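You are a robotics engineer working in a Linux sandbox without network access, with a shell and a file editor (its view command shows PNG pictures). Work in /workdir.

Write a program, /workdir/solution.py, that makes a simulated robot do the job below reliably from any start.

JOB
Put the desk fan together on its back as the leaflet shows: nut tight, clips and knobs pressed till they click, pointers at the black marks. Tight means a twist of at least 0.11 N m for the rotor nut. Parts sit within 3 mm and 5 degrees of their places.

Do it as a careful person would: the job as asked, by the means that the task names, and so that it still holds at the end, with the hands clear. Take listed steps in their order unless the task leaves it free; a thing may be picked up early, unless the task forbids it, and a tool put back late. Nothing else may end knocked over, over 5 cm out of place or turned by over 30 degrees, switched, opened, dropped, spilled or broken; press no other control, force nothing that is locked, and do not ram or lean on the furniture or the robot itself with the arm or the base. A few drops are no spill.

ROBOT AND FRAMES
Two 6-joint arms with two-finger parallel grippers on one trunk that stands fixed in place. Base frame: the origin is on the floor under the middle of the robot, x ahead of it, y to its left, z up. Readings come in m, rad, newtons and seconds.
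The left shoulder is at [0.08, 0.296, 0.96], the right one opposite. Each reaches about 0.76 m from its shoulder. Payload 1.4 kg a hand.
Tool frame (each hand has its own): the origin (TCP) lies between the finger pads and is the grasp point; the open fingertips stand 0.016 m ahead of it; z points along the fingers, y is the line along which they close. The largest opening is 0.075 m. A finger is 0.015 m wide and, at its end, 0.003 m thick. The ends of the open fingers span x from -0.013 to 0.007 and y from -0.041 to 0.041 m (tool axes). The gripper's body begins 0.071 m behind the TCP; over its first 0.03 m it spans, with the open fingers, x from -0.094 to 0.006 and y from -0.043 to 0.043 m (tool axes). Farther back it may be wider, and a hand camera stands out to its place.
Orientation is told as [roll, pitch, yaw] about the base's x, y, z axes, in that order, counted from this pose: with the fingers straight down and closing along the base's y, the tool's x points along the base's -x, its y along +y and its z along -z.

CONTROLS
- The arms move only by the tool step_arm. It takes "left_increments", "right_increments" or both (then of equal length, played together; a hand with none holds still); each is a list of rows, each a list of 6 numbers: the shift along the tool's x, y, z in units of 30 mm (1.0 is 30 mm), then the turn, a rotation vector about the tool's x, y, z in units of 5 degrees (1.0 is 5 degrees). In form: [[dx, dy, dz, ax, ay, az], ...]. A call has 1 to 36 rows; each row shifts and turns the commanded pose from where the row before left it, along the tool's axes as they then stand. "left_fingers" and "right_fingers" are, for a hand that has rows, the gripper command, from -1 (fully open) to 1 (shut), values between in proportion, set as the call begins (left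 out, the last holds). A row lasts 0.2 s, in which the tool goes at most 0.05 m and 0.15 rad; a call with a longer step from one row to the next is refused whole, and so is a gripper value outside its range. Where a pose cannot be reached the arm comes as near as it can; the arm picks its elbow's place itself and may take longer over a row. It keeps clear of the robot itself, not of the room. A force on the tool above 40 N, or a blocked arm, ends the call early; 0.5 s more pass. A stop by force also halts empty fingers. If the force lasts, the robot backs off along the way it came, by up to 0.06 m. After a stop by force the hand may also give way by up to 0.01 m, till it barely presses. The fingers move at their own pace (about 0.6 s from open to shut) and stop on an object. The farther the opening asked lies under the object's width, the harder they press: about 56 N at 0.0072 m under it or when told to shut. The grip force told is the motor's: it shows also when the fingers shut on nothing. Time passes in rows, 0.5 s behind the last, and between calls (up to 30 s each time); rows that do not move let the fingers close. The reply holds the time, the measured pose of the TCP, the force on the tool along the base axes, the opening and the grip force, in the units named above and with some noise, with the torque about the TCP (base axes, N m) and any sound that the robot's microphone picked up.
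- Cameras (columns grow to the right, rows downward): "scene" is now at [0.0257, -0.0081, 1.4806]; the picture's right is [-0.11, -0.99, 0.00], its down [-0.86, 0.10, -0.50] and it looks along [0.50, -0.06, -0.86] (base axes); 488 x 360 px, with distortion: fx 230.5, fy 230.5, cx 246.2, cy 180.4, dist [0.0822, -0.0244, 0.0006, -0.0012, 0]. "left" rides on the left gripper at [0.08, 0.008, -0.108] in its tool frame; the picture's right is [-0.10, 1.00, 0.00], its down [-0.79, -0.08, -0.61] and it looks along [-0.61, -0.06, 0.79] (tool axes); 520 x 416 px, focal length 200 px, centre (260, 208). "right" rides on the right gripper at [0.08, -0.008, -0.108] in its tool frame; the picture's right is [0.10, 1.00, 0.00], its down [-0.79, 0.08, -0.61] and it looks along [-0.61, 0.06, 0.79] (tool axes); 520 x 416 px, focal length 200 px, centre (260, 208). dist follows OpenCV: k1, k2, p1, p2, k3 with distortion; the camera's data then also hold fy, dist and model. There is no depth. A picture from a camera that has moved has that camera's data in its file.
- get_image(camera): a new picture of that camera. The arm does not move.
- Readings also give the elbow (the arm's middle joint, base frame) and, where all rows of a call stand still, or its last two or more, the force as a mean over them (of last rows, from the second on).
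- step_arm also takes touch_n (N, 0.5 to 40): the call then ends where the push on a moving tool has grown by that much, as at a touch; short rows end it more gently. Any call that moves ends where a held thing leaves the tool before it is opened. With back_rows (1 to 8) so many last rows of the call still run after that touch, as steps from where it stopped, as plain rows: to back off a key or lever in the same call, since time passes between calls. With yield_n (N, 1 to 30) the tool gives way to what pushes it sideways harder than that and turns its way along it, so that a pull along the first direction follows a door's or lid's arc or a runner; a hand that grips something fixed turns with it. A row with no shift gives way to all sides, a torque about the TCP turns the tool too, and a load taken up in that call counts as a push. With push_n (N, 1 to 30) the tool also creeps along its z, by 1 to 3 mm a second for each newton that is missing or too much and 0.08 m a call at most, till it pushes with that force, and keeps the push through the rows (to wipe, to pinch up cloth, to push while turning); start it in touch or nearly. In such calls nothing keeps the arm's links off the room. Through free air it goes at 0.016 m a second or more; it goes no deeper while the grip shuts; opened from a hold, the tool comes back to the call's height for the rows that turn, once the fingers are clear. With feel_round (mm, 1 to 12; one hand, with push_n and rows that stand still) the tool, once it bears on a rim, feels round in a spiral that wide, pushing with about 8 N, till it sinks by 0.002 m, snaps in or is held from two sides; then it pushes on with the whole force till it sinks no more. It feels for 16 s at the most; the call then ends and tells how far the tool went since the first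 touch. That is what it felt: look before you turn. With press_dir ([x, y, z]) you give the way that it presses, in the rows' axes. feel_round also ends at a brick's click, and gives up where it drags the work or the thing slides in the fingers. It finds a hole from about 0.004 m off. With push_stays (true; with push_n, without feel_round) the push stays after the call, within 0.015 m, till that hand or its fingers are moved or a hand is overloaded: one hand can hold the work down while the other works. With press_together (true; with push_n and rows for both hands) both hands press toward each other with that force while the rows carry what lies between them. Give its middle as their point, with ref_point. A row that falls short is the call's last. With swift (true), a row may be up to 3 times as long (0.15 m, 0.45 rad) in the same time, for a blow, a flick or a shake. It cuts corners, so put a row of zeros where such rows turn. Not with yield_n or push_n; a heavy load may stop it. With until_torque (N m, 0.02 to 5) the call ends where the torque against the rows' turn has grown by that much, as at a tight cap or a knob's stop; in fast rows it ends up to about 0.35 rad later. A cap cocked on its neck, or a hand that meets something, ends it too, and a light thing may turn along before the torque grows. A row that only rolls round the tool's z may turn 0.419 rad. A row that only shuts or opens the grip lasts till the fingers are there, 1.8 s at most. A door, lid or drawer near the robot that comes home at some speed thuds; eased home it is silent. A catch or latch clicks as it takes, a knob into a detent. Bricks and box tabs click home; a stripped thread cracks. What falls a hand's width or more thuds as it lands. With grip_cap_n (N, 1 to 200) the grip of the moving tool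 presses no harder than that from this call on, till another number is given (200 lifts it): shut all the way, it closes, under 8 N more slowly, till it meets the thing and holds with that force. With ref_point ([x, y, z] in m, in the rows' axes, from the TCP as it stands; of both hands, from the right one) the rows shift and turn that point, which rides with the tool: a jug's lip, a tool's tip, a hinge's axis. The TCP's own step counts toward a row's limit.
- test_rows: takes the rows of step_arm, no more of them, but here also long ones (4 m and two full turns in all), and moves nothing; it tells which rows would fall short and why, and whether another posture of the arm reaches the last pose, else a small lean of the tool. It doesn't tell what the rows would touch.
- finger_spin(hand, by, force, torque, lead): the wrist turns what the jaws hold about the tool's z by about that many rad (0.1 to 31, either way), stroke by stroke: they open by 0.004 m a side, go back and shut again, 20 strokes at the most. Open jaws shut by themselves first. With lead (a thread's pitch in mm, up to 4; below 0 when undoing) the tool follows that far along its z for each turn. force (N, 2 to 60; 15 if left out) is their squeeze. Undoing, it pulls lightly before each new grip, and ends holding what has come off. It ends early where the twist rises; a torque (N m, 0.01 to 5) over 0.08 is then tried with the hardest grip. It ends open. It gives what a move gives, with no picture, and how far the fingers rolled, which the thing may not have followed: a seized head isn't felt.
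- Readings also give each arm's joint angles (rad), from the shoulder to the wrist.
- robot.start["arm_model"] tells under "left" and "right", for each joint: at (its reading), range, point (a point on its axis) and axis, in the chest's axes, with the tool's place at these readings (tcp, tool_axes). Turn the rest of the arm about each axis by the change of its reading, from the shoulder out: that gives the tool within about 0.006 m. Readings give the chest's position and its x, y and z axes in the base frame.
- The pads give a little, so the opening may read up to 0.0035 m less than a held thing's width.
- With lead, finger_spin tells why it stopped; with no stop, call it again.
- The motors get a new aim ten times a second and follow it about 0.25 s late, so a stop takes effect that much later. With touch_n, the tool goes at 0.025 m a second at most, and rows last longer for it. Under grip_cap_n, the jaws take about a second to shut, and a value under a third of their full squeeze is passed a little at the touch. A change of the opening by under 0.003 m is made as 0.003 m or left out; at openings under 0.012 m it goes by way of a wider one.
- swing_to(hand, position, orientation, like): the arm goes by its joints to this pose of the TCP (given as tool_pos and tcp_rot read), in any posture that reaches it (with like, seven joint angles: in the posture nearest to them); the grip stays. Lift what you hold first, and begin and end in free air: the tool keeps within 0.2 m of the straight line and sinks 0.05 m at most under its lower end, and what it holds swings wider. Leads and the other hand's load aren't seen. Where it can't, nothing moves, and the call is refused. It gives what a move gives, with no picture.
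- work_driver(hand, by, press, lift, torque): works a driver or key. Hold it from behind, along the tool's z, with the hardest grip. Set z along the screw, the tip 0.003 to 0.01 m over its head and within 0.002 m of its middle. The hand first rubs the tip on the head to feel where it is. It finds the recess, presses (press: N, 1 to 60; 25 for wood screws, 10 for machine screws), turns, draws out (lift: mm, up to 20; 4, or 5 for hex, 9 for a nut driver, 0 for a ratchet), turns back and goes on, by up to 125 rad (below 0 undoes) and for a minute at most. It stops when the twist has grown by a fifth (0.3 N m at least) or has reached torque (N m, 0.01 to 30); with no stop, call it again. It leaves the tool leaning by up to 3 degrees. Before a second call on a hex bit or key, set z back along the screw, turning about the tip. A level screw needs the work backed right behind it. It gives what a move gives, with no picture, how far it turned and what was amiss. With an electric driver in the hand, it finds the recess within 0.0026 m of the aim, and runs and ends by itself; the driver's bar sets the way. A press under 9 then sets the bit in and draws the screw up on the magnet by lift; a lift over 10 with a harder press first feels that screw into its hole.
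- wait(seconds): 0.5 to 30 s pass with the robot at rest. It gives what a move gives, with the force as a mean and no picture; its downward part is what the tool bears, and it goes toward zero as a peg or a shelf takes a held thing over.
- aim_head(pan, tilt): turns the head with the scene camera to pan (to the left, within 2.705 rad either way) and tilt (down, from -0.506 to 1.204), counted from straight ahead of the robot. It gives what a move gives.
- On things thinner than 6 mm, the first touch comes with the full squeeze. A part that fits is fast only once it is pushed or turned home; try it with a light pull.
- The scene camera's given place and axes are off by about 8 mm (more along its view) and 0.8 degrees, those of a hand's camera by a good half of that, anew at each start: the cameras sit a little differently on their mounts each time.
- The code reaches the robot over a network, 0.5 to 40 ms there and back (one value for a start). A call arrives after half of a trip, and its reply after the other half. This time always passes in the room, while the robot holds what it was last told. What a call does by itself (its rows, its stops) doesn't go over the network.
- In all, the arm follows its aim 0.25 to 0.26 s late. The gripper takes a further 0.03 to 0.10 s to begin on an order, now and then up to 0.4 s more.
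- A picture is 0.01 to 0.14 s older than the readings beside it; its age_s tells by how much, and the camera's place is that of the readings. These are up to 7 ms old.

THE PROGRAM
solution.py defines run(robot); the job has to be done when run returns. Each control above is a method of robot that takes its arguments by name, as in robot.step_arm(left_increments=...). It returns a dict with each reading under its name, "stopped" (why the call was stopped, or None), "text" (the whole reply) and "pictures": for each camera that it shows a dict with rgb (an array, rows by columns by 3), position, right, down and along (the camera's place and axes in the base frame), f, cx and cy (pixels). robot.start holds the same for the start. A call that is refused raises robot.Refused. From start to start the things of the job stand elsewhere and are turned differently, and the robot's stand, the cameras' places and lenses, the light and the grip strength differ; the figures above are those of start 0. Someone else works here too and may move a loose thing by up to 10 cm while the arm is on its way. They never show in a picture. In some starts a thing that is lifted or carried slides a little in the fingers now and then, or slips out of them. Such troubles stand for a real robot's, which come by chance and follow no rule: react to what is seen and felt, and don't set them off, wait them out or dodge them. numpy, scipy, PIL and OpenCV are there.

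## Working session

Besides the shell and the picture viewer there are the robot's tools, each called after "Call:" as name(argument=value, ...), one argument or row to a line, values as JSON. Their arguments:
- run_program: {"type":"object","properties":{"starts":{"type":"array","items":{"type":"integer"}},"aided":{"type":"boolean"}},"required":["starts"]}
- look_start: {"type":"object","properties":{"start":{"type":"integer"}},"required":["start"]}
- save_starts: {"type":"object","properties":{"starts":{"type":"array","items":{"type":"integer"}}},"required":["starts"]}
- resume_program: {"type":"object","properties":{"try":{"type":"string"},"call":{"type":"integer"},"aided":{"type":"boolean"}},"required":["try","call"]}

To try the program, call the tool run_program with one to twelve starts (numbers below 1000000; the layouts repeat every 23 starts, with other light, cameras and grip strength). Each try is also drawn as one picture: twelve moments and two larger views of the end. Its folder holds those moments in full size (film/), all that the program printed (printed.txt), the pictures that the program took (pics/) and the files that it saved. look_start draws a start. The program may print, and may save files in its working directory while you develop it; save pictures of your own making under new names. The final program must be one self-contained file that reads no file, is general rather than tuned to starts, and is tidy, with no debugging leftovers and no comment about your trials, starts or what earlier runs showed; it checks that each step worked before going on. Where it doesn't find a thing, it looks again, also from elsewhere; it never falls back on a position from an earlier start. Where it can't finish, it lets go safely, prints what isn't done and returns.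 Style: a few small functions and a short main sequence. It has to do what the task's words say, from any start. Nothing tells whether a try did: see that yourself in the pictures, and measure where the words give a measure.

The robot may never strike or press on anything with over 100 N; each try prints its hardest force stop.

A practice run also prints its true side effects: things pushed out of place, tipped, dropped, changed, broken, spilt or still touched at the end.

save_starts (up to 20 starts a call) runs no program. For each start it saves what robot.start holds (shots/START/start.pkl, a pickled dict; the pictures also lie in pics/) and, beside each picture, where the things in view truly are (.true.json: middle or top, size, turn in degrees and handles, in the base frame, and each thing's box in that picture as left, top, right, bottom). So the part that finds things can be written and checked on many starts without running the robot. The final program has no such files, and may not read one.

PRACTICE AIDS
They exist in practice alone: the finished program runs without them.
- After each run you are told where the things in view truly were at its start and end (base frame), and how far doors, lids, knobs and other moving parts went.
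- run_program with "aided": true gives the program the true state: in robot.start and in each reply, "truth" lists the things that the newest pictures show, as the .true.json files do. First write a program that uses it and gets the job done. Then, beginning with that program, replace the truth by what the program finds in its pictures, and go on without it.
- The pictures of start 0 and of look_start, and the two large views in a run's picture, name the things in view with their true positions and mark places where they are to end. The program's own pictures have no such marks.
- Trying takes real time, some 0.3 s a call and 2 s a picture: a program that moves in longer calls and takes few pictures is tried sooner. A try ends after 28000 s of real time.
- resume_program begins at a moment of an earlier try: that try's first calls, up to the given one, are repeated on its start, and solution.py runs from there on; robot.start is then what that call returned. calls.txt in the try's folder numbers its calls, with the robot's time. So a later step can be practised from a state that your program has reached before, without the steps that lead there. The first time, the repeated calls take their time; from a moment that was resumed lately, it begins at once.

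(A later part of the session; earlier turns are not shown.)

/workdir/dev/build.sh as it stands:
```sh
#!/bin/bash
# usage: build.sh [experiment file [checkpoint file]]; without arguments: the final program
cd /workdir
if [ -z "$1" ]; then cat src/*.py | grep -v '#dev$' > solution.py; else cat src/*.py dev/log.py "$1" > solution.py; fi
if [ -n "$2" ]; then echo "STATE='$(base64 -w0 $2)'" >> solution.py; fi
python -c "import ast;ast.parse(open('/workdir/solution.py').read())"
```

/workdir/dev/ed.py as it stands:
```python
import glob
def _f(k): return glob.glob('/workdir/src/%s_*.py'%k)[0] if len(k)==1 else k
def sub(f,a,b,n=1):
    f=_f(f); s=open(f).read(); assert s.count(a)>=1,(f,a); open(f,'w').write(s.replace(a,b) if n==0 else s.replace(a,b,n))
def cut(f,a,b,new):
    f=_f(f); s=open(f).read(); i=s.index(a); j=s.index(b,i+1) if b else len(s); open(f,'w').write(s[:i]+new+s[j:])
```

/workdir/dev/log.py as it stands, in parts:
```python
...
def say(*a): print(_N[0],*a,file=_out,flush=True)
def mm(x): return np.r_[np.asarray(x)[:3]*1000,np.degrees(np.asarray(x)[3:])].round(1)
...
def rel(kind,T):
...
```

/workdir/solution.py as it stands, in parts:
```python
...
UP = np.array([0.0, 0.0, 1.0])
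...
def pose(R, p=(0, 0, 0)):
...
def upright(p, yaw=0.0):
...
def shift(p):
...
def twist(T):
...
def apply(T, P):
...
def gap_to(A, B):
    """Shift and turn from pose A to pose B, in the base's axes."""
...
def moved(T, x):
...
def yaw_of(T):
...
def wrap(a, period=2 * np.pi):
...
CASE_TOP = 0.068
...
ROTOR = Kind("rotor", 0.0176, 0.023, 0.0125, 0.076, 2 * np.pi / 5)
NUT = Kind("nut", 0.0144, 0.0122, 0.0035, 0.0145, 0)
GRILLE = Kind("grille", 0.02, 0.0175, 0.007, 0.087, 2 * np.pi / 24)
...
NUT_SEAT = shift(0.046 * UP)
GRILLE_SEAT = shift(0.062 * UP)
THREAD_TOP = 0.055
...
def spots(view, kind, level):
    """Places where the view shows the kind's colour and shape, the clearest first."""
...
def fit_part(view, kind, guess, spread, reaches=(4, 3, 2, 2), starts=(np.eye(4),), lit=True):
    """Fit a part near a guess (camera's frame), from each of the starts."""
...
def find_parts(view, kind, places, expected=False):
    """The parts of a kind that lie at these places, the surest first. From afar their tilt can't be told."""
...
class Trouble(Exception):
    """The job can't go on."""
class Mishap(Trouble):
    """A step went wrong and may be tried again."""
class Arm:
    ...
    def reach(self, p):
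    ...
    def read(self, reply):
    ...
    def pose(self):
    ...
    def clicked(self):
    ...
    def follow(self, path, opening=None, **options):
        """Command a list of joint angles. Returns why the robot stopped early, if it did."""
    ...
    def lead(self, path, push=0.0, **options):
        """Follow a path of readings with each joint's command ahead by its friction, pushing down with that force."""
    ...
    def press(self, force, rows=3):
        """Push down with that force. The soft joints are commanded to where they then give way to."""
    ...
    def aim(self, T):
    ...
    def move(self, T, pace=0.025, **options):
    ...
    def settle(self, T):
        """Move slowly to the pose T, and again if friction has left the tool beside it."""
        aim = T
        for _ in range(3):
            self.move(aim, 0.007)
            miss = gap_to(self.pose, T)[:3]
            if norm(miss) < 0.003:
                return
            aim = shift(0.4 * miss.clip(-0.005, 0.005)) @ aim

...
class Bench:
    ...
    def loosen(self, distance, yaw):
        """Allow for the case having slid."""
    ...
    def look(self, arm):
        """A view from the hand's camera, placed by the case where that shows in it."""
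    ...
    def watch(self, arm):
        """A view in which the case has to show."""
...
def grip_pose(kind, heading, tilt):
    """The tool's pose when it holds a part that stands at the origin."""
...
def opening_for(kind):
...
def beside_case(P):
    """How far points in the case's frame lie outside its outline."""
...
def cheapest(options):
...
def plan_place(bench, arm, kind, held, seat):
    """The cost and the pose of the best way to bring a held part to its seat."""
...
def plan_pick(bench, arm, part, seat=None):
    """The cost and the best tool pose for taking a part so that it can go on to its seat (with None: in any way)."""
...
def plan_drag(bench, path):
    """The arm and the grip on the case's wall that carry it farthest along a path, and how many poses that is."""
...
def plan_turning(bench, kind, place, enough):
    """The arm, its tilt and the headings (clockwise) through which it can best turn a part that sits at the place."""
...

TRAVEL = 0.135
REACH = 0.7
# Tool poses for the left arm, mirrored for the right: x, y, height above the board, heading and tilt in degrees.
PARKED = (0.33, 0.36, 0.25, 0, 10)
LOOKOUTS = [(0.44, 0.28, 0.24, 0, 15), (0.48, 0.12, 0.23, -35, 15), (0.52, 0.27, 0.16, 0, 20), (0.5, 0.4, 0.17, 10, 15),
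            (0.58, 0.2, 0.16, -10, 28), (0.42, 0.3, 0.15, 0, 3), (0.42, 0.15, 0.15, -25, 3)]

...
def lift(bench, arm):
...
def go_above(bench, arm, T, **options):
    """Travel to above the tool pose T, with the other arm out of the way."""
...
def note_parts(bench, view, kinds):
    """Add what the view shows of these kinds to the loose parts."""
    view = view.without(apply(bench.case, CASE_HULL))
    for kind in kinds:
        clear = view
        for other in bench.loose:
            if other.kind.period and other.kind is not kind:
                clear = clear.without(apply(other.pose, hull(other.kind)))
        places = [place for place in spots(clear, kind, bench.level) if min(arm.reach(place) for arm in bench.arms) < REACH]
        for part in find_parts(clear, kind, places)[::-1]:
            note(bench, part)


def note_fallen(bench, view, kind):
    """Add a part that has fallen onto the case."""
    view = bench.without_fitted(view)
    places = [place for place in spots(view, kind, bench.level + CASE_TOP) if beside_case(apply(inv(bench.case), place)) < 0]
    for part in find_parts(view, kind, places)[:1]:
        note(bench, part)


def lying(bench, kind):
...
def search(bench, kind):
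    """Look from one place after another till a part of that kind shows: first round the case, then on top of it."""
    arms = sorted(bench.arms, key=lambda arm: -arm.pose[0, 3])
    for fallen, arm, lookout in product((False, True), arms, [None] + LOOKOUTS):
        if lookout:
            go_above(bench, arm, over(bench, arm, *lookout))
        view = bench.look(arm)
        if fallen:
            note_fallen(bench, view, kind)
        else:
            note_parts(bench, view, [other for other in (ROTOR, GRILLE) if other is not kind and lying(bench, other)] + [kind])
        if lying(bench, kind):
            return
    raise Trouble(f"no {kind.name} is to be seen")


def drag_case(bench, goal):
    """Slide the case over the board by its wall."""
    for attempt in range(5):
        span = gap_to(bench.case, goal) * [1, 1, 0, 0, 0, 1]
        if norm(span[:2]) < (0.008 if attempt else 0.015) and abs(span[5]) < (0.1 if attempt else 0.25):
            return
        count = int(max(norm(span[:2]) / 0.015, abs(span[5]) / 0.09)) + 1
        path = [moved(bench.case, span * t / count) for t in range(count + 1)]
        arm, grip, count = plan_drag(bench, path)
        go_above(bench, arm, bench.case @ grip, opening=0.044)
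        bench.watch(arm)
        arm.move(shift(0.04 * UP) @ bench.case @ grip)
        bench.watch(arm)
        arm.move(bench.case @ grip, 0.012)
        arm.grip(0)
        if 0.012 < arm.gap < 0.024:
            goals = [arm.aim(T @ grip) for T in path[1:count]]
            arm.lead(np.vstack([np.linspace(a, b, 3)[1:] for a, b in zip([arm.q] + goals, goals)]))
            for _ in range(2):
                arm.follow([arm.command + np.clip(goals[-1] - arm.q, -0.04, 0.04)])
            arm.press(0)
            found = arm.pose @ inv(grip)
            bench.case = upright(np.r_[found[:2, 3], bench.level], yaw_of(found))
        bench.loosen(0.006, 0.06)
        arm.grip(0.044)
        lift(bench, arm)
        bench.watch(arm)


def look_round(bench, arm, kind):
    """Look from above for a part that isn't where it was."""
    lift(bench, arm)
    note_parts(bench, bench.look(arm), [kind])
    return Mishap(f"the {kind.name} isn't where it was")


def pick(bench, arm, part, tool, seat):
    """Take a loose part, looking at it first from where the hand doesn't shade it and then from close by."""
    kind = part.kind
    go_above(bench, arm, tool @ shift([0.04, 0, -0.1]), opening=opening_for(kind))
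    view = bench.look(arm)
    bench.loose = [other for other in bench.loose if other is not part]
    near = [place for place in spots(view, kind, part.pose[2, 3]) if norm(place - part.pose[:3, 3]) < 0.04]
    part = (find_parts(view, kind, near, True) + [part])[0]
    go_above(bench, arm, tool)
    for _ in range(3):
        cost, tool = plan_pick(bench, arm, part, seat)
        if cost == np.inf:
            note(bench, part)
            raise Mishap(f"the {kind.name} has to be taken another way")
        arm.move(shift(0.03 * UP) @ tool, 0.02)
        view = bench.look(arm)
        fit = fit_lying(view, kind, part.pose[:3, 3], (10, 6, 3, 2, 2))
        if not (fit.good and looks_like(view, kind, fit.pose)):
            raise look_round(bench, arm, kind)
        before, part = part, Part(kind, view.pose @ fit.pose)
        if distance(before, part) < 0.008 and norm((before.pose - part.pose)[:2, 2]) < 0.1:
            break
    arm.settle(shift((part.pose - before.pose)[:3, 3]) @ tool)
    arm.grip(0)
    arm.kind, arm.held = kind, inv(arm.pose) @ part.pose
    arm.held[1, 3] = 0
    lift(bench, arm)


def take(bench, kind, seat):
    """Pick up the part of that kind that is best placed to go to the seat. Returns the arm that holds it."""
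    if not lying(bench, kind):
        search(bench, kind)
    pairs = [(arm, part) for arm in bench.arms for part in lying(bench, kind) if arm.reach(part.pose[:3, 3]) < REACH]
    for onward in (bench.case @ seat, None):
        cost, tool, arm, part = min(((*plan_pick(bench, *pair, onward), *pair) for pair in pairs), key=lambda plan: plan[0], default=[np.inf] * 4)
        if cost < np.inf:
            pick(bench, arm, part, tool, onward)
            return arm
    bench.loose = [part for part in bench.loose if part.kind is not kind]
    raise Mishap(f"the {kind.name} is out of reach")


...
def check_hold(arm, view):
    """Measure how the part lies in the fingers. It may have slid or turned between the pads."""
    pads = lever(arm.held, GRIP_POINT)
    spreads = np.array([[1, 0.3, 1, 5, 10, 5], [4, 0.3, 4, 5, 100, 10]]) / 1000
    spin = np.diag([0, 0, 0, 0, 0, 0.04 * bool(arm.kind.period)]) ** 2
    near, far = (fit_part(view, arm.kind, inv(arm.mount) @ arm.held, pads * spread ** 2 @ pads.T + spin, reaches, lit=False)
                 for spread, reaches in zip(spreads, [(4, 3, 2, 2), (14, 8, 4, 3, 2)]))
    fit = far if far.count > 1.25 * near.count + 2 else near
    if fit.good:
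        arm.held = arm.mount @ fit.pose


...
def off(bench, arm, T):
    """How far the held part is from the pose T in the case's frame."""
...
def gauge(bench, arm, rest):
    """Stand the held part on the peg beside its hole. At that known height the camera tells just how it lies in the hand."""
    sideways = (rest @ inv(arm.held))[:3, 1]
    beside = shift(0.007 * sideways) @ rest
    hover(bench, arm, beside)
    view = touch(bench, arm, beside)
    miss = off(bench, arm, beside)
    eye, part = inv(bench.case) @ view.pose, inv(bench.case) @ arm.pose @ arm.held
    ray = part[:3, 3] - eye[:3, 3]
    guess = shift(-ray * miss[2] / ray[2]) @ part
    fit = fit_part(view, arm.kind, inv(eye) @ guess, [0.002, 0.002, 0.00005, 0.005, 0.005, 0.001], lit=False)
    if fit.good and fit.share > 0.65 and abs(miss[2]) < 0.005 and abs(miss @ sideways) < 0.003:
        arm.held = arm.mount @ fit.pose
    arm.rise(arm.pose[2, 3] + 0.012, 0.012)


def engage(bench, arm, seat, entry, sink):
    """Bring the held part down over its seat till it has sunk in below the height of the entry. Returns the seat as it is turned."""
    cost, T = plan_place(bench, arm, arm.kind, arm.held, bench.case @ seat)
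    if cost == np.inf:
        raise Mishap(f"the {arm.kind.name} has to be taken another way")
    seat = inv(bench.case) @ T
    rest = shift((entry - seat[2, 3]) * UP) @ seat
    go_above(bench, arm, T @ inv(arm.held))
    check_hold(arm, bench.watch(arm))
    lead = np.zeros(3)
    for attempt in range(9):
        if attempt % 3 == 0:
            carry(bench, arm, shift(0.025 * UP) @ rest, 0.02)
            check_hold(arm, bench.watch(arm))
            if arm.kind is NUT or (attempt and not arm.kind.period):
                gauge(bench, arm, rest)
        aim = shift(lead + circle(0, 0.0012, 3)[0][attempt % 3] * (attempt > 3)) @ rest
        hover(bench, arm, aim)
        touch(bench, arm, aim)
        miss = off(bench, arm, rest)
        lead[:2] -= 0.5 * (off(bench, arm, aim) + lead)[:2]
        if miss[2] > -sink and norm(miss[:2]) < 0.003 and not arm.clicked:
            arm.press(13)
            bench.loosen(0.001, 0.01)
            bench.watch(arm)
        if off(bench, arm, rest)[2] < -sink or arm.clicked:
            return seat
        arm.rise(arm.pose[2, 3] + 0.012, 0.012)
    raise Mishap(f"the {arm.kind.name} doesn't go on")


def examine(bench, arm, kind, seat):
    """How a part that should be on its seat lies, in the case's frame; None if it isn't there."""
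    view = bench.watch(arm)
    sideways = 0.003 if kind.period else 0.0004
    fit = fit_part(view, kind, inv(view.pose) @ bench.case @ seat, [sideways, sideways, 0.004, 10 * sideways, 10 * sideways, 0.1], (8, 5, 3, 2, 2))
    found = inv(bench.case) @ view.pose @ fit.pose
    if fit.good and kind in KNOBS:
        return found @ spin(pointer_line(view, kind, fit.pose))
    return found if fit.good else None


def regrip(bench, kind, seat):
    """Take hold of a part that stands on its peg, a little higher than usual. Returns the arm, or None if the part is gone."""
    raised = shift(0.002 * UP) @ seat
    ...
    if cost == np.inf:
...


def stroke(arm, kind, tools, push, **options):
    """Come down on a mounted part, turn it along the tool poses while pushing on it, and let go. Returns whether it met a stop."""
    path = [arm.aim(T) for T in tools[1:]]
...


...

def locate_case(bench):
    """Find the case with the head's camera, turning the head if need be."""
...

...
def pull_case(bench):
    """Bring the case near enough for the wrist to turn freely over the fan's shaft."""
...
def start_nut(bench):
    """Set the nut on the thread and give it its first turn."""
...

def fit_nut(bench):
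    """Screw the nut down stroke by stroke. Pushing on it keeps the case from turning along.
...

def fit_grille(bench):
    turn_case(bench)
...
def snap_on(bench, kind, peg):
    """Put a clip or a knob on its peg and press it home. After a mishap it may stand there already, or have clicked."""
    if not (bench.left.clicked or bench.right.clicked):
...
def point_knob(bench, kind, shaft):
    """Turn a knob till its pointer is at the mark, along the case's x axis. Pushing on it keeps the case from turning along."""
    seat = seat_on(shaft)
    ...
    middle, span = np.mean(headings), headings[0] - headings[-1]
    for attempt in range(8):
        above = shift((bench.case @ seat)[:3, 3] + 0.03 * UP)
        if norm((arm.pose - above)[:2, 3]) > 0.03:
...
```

```bash
cd /workdir && rm -rf src_tidy1 && cp -r src src_tidy1 && cat > /tmp/edit8.py <<'EOF'
exec(open('/workdir/dev/ed.py').read())
sub('g', '''TRAVEL = 0.135
REACH = 0.7
''', '''# ---- Looking round and handling things ----

TRAVEL = 0.135
REACH = 0.7
''')
sub('g', '''LOOKOUTS = [(0.44, 0.28, 0.24, 0, 15), (0.48, 0.12, 0.23, -35, 15), (0.52, 0.27, 0.16, 0, 20), (0.5, 0.4, 0.17, 10, 15),
            (0.58, 0.2, 0.16, -10, 28), (0.42, 0.3, 0.15, 0, 3), (0.42, 0.15, 0.15, -25, 3)]''',
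'''LOOKOUTS = [(0.44, 0.28, 0.24, 0, 15), (0.48, 0.12, 0.23, -35, 15), (0.52, 0.27, 0.16, 0, 20),
            (0.5, 0.4, 0.17, 10, 15), (0.58, 0.2, 0.16, -10, 28), (0.42, 0.3, 0.15, 0, 3), (0.42, 0.15, 0.15, -25, 3)]''')
sub('g', '''        places = [place for place in spots(clear, kind, bench.level) if min(arm.reach(place) for arm in bench.arms) < REACH]
''', '''        places = [p for p in spots(clear, kind, bench.level) if min(arm.reach(p) for arm in bench.arms) < REACH]
''')
sub('g', '''    places = [place for place in spots(view, kind, bench.level + CASE_TOP) if beside_case(apply(inv(bench.case), place)) < 0]
''', '''    places = [p for p in spots(view, kind, bench.level + CASE_TOP) if beside_case(apply(inv(bench.case), p)) < 0]
''')
sub('g', '''            note_parts(bench, view, [other for other in (ROTOR, GRILLE) if other is not kind and lying(bench, other)] + [kind])
''', '''            note_parts(bench, view, [big for big in (ROTOR, GRILLE) if lying(bench, big)] + [kind])
''')
cut('g', 'def drag_case', 'def look_round', '''def slide_case(bench, arm, grip, path):
    """Lead the gripped case along the poses of a path."""
    goals = [arm.aim(T @ grip) for T in path]
    arm.lead(np.vstack([np.linspace(a, b, 3)[1:] for a, b in zip([arm.q] + goals, goals)]))
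    for _ in range(2):
        arm.follow([arm.command + np.clip(goals[-1] - arm.q, -0.04, 0.04)])
    arm.press(0)
    found = arm.pose @ inv(grip)
    bench.case = upright(np.r_[found[:2, 3], bench.level], yaw_of(found))


def drag_case(bench, goal):
    """Take the case by its wall and slide it over the board, till it is seen at the goal."""
    for attempt in range(5):
        span = gap_to(bench.case, goal) * [1, 1, 0, 0, 0, 1]
        if norm(span[:2]) < (0.008 if attempt else 0.015) and abs(span[5]) < (0.1 if attempt else 0.25):
            return
        count = int(max(norm(span[:2]) / 0.015, abs(span[5]) / 0.09)) + 1
        path = [moved(bench.case, span * t / count) for t in range(count + 1)]
        arm, grip, count = plan_drag(bench, path)
        say("drag", arm.side, count, len(path), mm(twist(grip)))  #dev
        go_above(bench, arm, bench.case @ grip, opening=0.044)
        bench.watch(arm)
        arm.move(shift(0.04 * UP) @ bench.case @ grip)
        bench.watch(arm)
        arm.move(bench.case @ grip, 0.012)
        arm.grip(0)
        if 0.012 < arm.gap < 0.024:
            slide_case(bench, arm, grip, path[1:count])
        bench.loosen(0.006, 0.06)
        arm.grip(0.044)
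        lift(bench, arm)
        bench.watch(arm)
        say(" case", mm(gap_to(goal, bench.case)))  #dev


''')
cut('g', 'def pick(', '    for _ in range(3):\n        cost, tool = plan_pick', '''def look_again(bench, arm, part, tool):
    """The part as it is seen from above the tool pose, where the hand doesn't shade it. It leaves the loose parts."""
    go_above(bench, arm, tool @ shift([0.04, 0, -0.1]), opening=opening_for(part.kind))
    view = bench.look(arm)
    bench.loose = [other for other in bench.loose if other is not part]
    near = [p for p in spots(view, part.kind, part.pose[2, 3]) if norm(p - part.pose[:3, 3]) < 0.04]
    return (find_parts(view, part.kind, near, True) + [part])[0]


def pick(bench, arm, part, tool, seat):
    """Take a loose part, after a last look at it from close by."""
    kind, part = part.kind, look_again(bench, arm, part, tool)
    go_above(bench, arm, tool)
''')
sub('g', '''        cost, tool, arm, part = min(((*plan_pick(bench, *pair, onward), *pair) for pair in pairs), key=lambda plan: plan[0], default=[np.inf] * 4)
        if cost < np.inf:
            pick(bench, arm, part, tool, onward)
''', '''        best = cheapest((*plan_pick(bench, arm, part, onward), arm, part) for arm, part in pairs)
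        if best[0] < np.inf:
            tool, arm, part = best[1:]
            pick(bench, arm, part, tool, onward)
''')
cut('g', '    spin = np.diag', '    fit = far if', '''    turned = np.diag([0, 0, 0, 0, 0, 0.04 * bool(arm.kind.period)]) ** 2
    guess = inv(arm.mount) @ arm.held
    near, far = (fit_part(view, arm.kind, guess, pads * spread ** 2 @ pads.T + turned, reaches, lit=False)
                 for spread, reaches in zip(spreads, [(4, 3, 2, 2), (14, 8, 4, 3, 2)]))
''')
sub('g', '''"""Stand the held part on the peg beside its hole. At that known height the camera tells just how it lies in the hand."""''',
 '''"""Stand the held part on the peg beside its hole. At that known height the camera tells just how it is held."""''')
cut('g', 'def engage(', '    cost, T = plan_place(bench, arm, arm.kind', '''def sinks_in(bench, arm, rest, sink):
    """Whether the part that touches its peg has gone down on it, if need be under a firmer push."""
    miss = off(bench, arm, rest)
    if miss[2] > -sink and norm(miss[:2]) < 0.003 and not arm.clicked:
        arm.press(13)
        bench.loosen(0.001, 0.01)
        bench.watch(arm)
        say("  firm", mm(off(bench, arm, rest)), arm.force, rel(arm.kind, rest))  #dev
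    return off(bench, arm, rest)[2] < -sink or arm.clicked


def engage(bench, arm, seat, entry, sink):
    """Bring the held part down over its seat till it has sunk in below the entry. Returns the seat as it is turned."""
''')
cut('g', '        miss = off(bench, arm, rest)\n        lead[:2]', '            return seat', '''        lead[:2] -= 0.5 * (off(bench, arm, aim) + lead)[:2]
        say("  peck", attempt, mm(off(bench, arm, rest)), arm.force, rel(arm.kind, rest))  #dev
        if sinks_in(bench, arm, rest, sink):
''')
sub('g', '''    fit = fit_part(view, kind, inv(view.pose) @ bench.case @ seat, [sideways, sideways, 0.004, 10 * sideways, 10 * sideways, 0.1], (8, 5, 3, 2, 2))
''', '''    spread = [sideways, sideways, 0.004, 10 * sideways, 10 * sideways, 0.1]
    fit = fit_part(view, kind, inv(view.pose) @ bench.case @ seat, spread, (8, 5, 3, 2, 2))
''')
sub('g', '''"""Take hold of a part that stands on its peg, a little higher than usual. Returns the arm, or None if the part is gone."""''',
 '''"""Take a part that stands on its peg, a little higher than usual. Returns the arm, or None if the part is gone."""''')
sub('g', '''"""Come down on a mounted part, turn it along the tool poses while pushing on it, and let go. Returns whether it met a stop."""''',
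 '''"""Grip a mounted part, turn it along the tool poses while pushing on it, and let go. Tells if it met a stop."""''')

sub('h', 'def locate_case', '# ---- The steps ----\n\ndef locate_case')
cut('h', 'def fit_nut', 'def fit_grille', '''def look_at_nut(bench, arm):
    """How high the nut stands above its seat, and how far the case has turned since the last look."""
    bench.loosen(0.004, 0.1)
    yaw = yaw_of(bench.case)
    found = examine(bench, arm, NUT, NUT_HALFWAY)
    if found is None:
        raise Mishap("the nut isn't to be seen on the thread")
    return found[2, 3] - NUT_SEAT[2, 3], wrap(yaw_of(bench.case) - yaw)


def tighten_nut(bench):
    """Screw the nut down stroke by stroke. Pushing on it keeps the case from turning along.

    A stroke that ends by torque is followed by a short one without that limit. If the whole case then turns, the nut
    is tight.
    """
    home = (bench.case @ NUT_HALFWAY)[:3, 3]
    arm, tilt, headings = plan_turning(bench, NUT, home, 3.2)
    grips = [grip_pose(NUT, heading, tilt) for heading in headings]
    middle, stopped, proved = len(grips) // 2, False, False
    say("turning", arm.side, len(grips), np.degrees(tilt))  #dev
    if norm(arm.pose[:2, 3] - home[:2]) > 0.03:
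        go_above(bench, arm, shift(home) @ grips[middle], opening=opening_for(NUT))
    for _ in range(int(60 / (headings[0] - headings[-1]))):
        arc = grips[middle:] if stopped or proved else grips
        for grip in (grips[middle], arc[0]):
            arm.move(shift(home + 0.025 * UP) @ grip)
        height, turned = look_at_nut(bench, arm)
        if proved and turned < -0.08:
            if height > 0.002:
                raise Trouble("the nut is stuck on the thread")
            return
        place = (bench.case @ NUT_HALFWAY)[:3, 3]
        if stopped:
            stroke(arm, NUT, [shift(place) @ grip for grip in arc[:3]], 10)
            stopped, proved = False, True
        else:
            tools = [shift(p) @ grip for p, grip in zip(np.linspace(place, home, len(arc)), arc)]
            stopped, proved = stroke(arm, NUT, tools, 15, until_torque=0.16), False
    raise Mishap("the nut doesn't get tight")


def fit_nut(bench):
    pull_case(bench)
    if not bench.nut_on:
        start_nut(bench)
    tighten_nut(bench)


''')
sub('c', 'GRILLE_SEAT =', 'NUT_HALFWAY = shift(0.0485 * UP)\nGRILLE_SEAT =')
sub('h', '''"""Put a clip or a knob on its peg and press it home. After a mishap it may stand there already, or have clicked."""''',
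 '''"""Put a clip or a knob on its peg and press it home. After a mishap it may stand there or have clicked already."""''')
sub('h', '''"""Turn a knob till its pointer is at the mark, along the case's x axis. Pushing on it keeps the case from turning along."""''',
 '''"""Turn a knob till its pointer is at the mark, along the case's x axis. Pushing on it keeps the case in place."""''')
sub('h', '''    for attempt in range(8):
        above''', '''    for _ in range(8):
        above''')
EOF
python /tmp/edit8.py && dev/build.sh && python dev/lint.py; awk 'length>120{print FILENAME": "FNR": "length}' solution.py; wc solution.py; cat dev/full.py; cat dev/log.py
```

```text
long engage 24
long tighten_nut 29
undefined set()
0 long lines of 1595
 1595  9192 69638 solution.py
def run(robot):
    robot=Logged(robot); first=0
    if 'STATE' in globals():
        bench=restore(robot); first=bench.step
    else: bench=Bench(robot)
    for i,(name,*step) in list(enumerate(STEPS))[first:]:
        bench.step=i; checkpoint(bench); say('=====',name)
        try: persist(bench,*step)
        except (Trouble,robot.Refused) as trouble:
            print('STOPPED at',name,trouble); say('GAVE UP',trouble); break
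    else: print('done')
    withdraw(bench)
    if _T[0]:
        robot.aim_head(pan=0,tilt=0.85); robot.get_image(camera='scene')
        say('FINAL',*['%s:%s'%(k.name[:2],rel(k,T)[5:]) for k,T in [(ROTOR,ROTOR_SEAT),(NUT,NUT_SEAT),(GRILLE,GRILLE_SEAT)]+[(CLIP,shift((*p,CASE_TOP))) for p in PINS]+[(k,shift((*p,CASE_TOP))) for k,p in zip(KNOBS,SHAFTS)]])
import pickle,base64,zlib
_out=open('dbg.txt','w')
np.set_printoptions(linewidth=200,suppress=True,precision=4)
def say(*a): print(_N[0],*a,file=_out,flush=True)
def mm(x): return np.r_[np.asarray(x)[:3]*1000,np.degrees(np.asarray(x)[3:])].round(1)
def AT(x,y,z,h,t): return pose(attitude(np.radians(h),np.radians(t)),(x,y,z))
_N=[0]; _T=[None]
class Logged:
    def __init__(s,robot):
        s._r=robot; s.start=robot.start; s.Refused=robot.Refused; s._f=open('log.pkl','wb')
        pickle.dump(('start',{},robot.start,None),s._f)
    def __getattr__(s,name):
        f=getattr(s._r,name)
        def g(*a,**k):
            r=f(*a,**k); _N[0]+=1
            pickle.dump((name,k,r,None),s._f); s._f.flush()
            if r.get('truth'): _T[0]=r['truth']
            if r.get('stopped'): say('STOPPED',r['stopped'])
            if r.get('heard'): say('HEARD',r['heard'])
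            return r
        return g
def true(name):
    c=[x for x in _T[0] or [] if 'case' in x['name']]
    W=upright(np.r_[c[0]['centre'][:2],0.748],np.radians(c[0]['yaw']+90))@shift([-0.025,0,0]) if c else np.eye(4)
    for x in _T[0] or []:
        if name in x['name'] and 'centre' in x: say('   TRUE',x['name'],x['centre'],'yaw',x['yaw'],'tilt',x.get('tilt'),x.get('foot_top_z'),'rel',(apply(inv(W),x['centre'])*1000).round(1))
def _plain(x):
    if isinstance(x,Kind): return ('KIND',x.name)
    if isinstance(x,Part): return ('PART',x.kind.name,x.pose)
    if isinstance(x,list): return [_plain(y) for y in x]
    if isinstance(x,dict): return {k:_plain(y) for k,y in x.items()}
    return x
def _rich(x):
    K={k.name:k for k in (ROTOR,NUT,GRILLE,CLIP)+KNOBS}
    if isinstance(x,tuple) and isinstance(x[0],str): return K[x[1]] if x[0]=='KIND' else Part(K[x[1]],x[2])
    if isinstance(x,list): return [_rich(y) for y in x]
    if isinstance(x,dict): return {k:_rich(y) for k,y in x.items()}
    return x
def checkpoint(b):
    st=[{k:_plain(v) for k,v in o.__dict__.items() if k not in('robot','arms','left','right','last','reply')} for o in (b,b.left,b.right)]
    open('ck_%d.pkl'%_N[0],'wb').write(pickle.dumps((_N[0],st)))
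def restore(robot):
    _N[0],st=pickle.loads(base64.b64decode(STATE))
    b=Bench.__new__(Bench); b.arms=b.left,b.right=Arm.__new__(Arm),Arm.__new__(Arm)
    for o,d in zip((b,b.left,b.right),st):
        o.__dict__.update({k:_rich(v) for k,v in d.items()}); o.robot=robot; o.__dict__.setdefault('bend',np.zeros(6))
    b.__dict__.setdefault('on_pegs',{}); b.__dict__.setdefault('nut_on',True)
    return b
def show(view,*fits):
    S=3; im=cv2.resize((view.image*(0.75+0.25*view.free[...,None])).clip(0,255).astype(np.uint8)[:,:,::-1],None,fx=S,fy=S,interpolation=cv2.INTER_CUBIC)
    for fit in fits:
        X=apply(fit.pose,fit.edges[:,:3])
        for i,p in enumerate(view.project(X)):
            if X[i,2]>0.02 and np.abs(p).max()<2000:
                x,y=np.round((p+0.5)*S-0.5).astype(int).tolist()
                cv2.rectangle(im,(x,y),(x+1,y+1),(0,0,255) if fit.hit[i] else (0,255,255),-1)
    cv2.imwrite('ov_%03d.jpg'%_N[0],im[::-1,::-1],[1,92])
_lk=open('looks.pkl','wb')
def keep(b,arm,view):
    d=dict(view.__dict__); d['image']=view.image.astype(np.float16); d['free']=view.free.astype(np.uint8)
    pickle.dump(dict(n=_N[0],view=d,case=b.case,tool=arm.pose,held=arm.held,kind=arm.kind and arm.kind.name,gap=arm.gap,mount=arm.mount,truth=_T[0],side=arm.side,play=arm.play,offset=arm.offset,q=arm.q,bend=arm.bend,pegs=list(b.on_pegs)),_lk); _lk.flush()

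_NAMES={'rotor':'fan rotor','nut':'rotor nut','grille':'front grille','clip':'grille clip','blue knob':'speed knob','orange knob':'timer knob'}
_HALF={'rotor':0.012,'nut':0.007,'grille':0.010,'clip':0.006,'blue knob':0.008,'orange knob':0.008}
def rel(kind,T):
    c=[x for x in _T[0] or [] if 'case' in x['name']]
    if not c: return ''
    W=upright(np.r_[c[0]['centre'][:2],0.748],np.radians(c[0]['yaw']+90))@shift([-0.025,0,0])
    P=[((apply(inv(W),x['centre'])-T[:3,3]-_HALF[kind.name]*UP)*1000,x) for x in _T[0] if x['name']==_NAMES[kind.name]]
    if not P: return ''
    p,x=min(P,key=lambda a:norm(a[0]))
    return 'TRUE %s t%d y%d'%(p.round().astype(int),x['tilt'],wrap(x['yaw']-c[0]['yaw'],360))
```

Call:
run_program(
  starts=[100,101],
)

```text
start 100: the program ran to its end; ended at 810 s after 503 calls; force stops 0; side effects: none; picture: runs/042_start100/film.png
truly, at the start (base frame, m): fan rotor middle [0.649, 0.161, 0.76], turned -90.0 degrees; front grille middle [0.645, -0.27, 0.758], turned -90.0 degrees; rotor nut middle [0.535, 0.1, 0.755], turned 180.0 degrees; grille clip middle [0.51, -0.2, 0.754], turned 180.0 degrees; grille clip middle [0.495, -0.265, 0.754], turned 180.0 degrees; grille clip middle [0.576, -0.44, 0.746], turned 76.0 degrees; grille clip middle [0.49, 0.16, 0.754], turned 180.0 degrees; speed knob middle [0.53, 0.234, 0.756], turned 91.0 degrees; timer knob middle [0.475, 0.225, 0.756], turned -55.0 degrees; desk fan case middle [0.595, -0.05, 0.786], turned -90.0 degrees; drying board middle [0.595, -0.05, 0.744], turned -90.0 degrees; yellow t-shirt middle [0.593, 0.41, 0.792], its own corners (two of the hem, then the upper outer ends) [[0.704, 0.435, 0.795], [0.701, 0.36, 0.789], [0.621, 0.343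, 0.791], [0.624, 0.473, 0.792]], the middle of its top edge [0.705, 0.412, 0.791], 27% lying open
truly, at the end (base frame, m): fan rotor middle [0.524, -0.041, 0.782], turned 1.0 degrees; front grille middle [0.52, -0.04, 0.82], turned -58.0 degrees; rotor nut middle [0.521, -0.04, 0.802], turned -119.0 degrees; grille clip middle [0.449, 0.028, 0.822], turned -148.0 degrees; grille clip middle [0.453, -0.112, 0.822], turned -163.0 degrees; grille clip middle [0.593, -0.107, 0.822], turned 108.0 degrees; grille clip middle [0.589, 0.032, 0.822], turned 166.0 degrees; speed knob middle [0.473, 0.081, 0.824], turned 3.0 degrees; timer knob middle [0.563, 0.084, 0.824], turned 0.0 degrees; yellow t-shirt middle [0.593, 0.41, 0.792], its own corners (two of the hem, then the upper outer ends) [[0.704, 0.435, 0.795], [0.701, 0.36, 0.789], [0.621, 0.343, 0.791], [0.624, 0.473, 0.792]], the middle of its top edge [0.705, 0.412, 0.791], 27% lying open; folded t-shirt middle [0.613, 0.402, 0.771], turned -89.0 degrees; folded t-shirt middle [0.611, 0.405, 0.75], turned -91.0 degrees
truly, parts that move: room door lever turns from 0 (shut) to 40 (open) degrees: -0 at the start, -0 to -0 on the way, -0 at the end
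The fan is put together.

start 101: the program ran to its end; ended at 883 s after 529 calls; force stops 0; side effects: none; picture: runs/042_start101/film.png
truly, at the start (base frame, m): fan rotor middle [0.649, 0.211, 0.76], turned -90.0 degrees; front grille middle [0.645, -0.22, 0.758], turned -90.0 degrees; rotor nut middle [0.535, 0.15, 0.755], turned 180.0 degrees; grille clip middle [0.51, -0.15, 0.754], turned 180.0 degrees; grille clip middle [0.472, -0.285, 0.754], turned 2.0 degrees; grille clip middle [0.601, -0.362, 0.746], turned 42.0 degrees; grille clip middle [0.49, 0.21, 0.754], turned 180.0 degrees; speed knob middle [0.535, 0.275, 0.756], turned -55.0 degrees; timer knob middle [0.475, 0.275, 0.756], turned -55.0 degrees; room door lever middle [0.338, -0.684, 1.021], turned to -0.0 degrees (shut 0.0, open 40.0); yellow t-shirt middle [0.593, 0.46, 0.792], its own corners (two of the hem, then the upper outer ends) [[0.704, 0.485, 0.795], [0.701, 0.41, 0.789], [0.621, 0.393, 0.791], [0.624, 0.523, 0.792]], the middle of its top edge [0.705, 0.462, 0.791], 27% lying open; folded t-shirt middle [0.613, 0.452, 0.771], turned -89.0 degrees; folded t-shirt middle [0.611, 0.455, 0.75], turned -91.0 degrees
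truly, at the end (base frame, m): fan rotor middle [0.525, 0.001, 0.782], turned -2.0 degrees; front grille middle [0.521, 0.001, 0.82], turned -62.0 degrees; rotor nut middle [0.522, 0.002, 0.802], turned -106.0 degrees; grille clip middle [0.455, 0.075, 0.822], turned -158.0 degrees; grille clip middle [0.448, -0.065, 0.822], turned 30.0 degrees; grille clip middle [0.588, -0.071, 0.822], turned 72.0 degrees; grille clip middle [0.595, 0.068, 0.822], turned 163.0 degrees; speed knob middle [0.482, 0.126, 0.824], turned -3.0 degrees; timer knob middle [0.572, 0.122, 0.824], turned -4.0 degrees; yellow t-shirt middle [0.593, 0.46, 0.792], its own corners (two of the hem, then the upper outer ends) [[0.704, 0.485, 0.795], [0.701, 0.41, 0.789], [0.621, 0.393, 0.791], [0.624, 0.523, 0.792]], the middle of its top edge [0.705, 0.462, 0.791], 27% lying open; folded t-shirt middle [0.613, 0.452, 0.771], turned -89.0 degrees; folded t-shirt middle [0.611, 0.455, 0.75], turned -91.0 degrees; desk fan case middle [0.523, 0.027, 0.786], turned -3.0 degrees
truly, parts that move: room door lever turns from 0 (shut) to 40 (open) degrees: -0 at the start, -0 to -0 on the way, -0 at the end
Trying again: the grille isn't where it was.
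The fan is put together.
```

View /workdir/runs/042_start100/film.png

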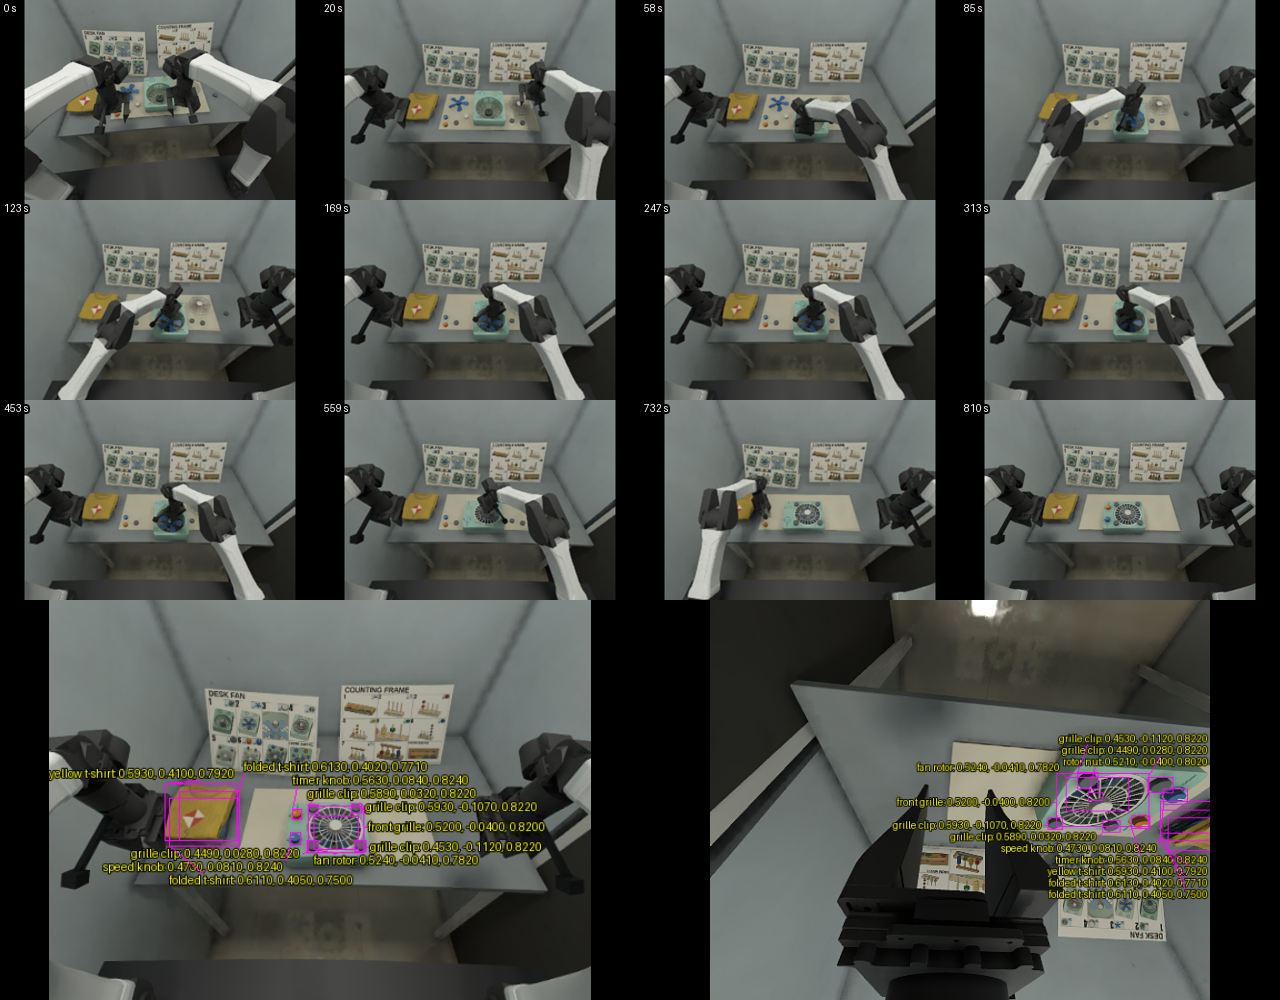

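```bash
cd /workdir; ls runs/042_start100 runs/042_start100/film; tail -5 runs/042_start100/calls.txt; ls runs/042_start100/pics | tail -3; grep -c snap runs/042_start10*/calls.txt
```

```text
runs/042_start100:
calls.txt
film
film.png
pics
printed.txt
solution.py

runs/042_start100/film:
00_0s.png
01_20s.png
02_58s.png
03_85s.png
04_123s.png
05_169s.png
06_247s.png
07_313s.png
08_453s.png
09_559s.png
10_732s.png
11_810s.png
499 804.2 s step_arm
500 805.1 s step_arm
501 805.1 s get_image
502 806.0 s step_arm
503 810.4 s step_arm
541_left.png
550_left.json
550_left.png
runs/042_start100/calls.txt:0
runs/042_start101/calls.txt:0
```

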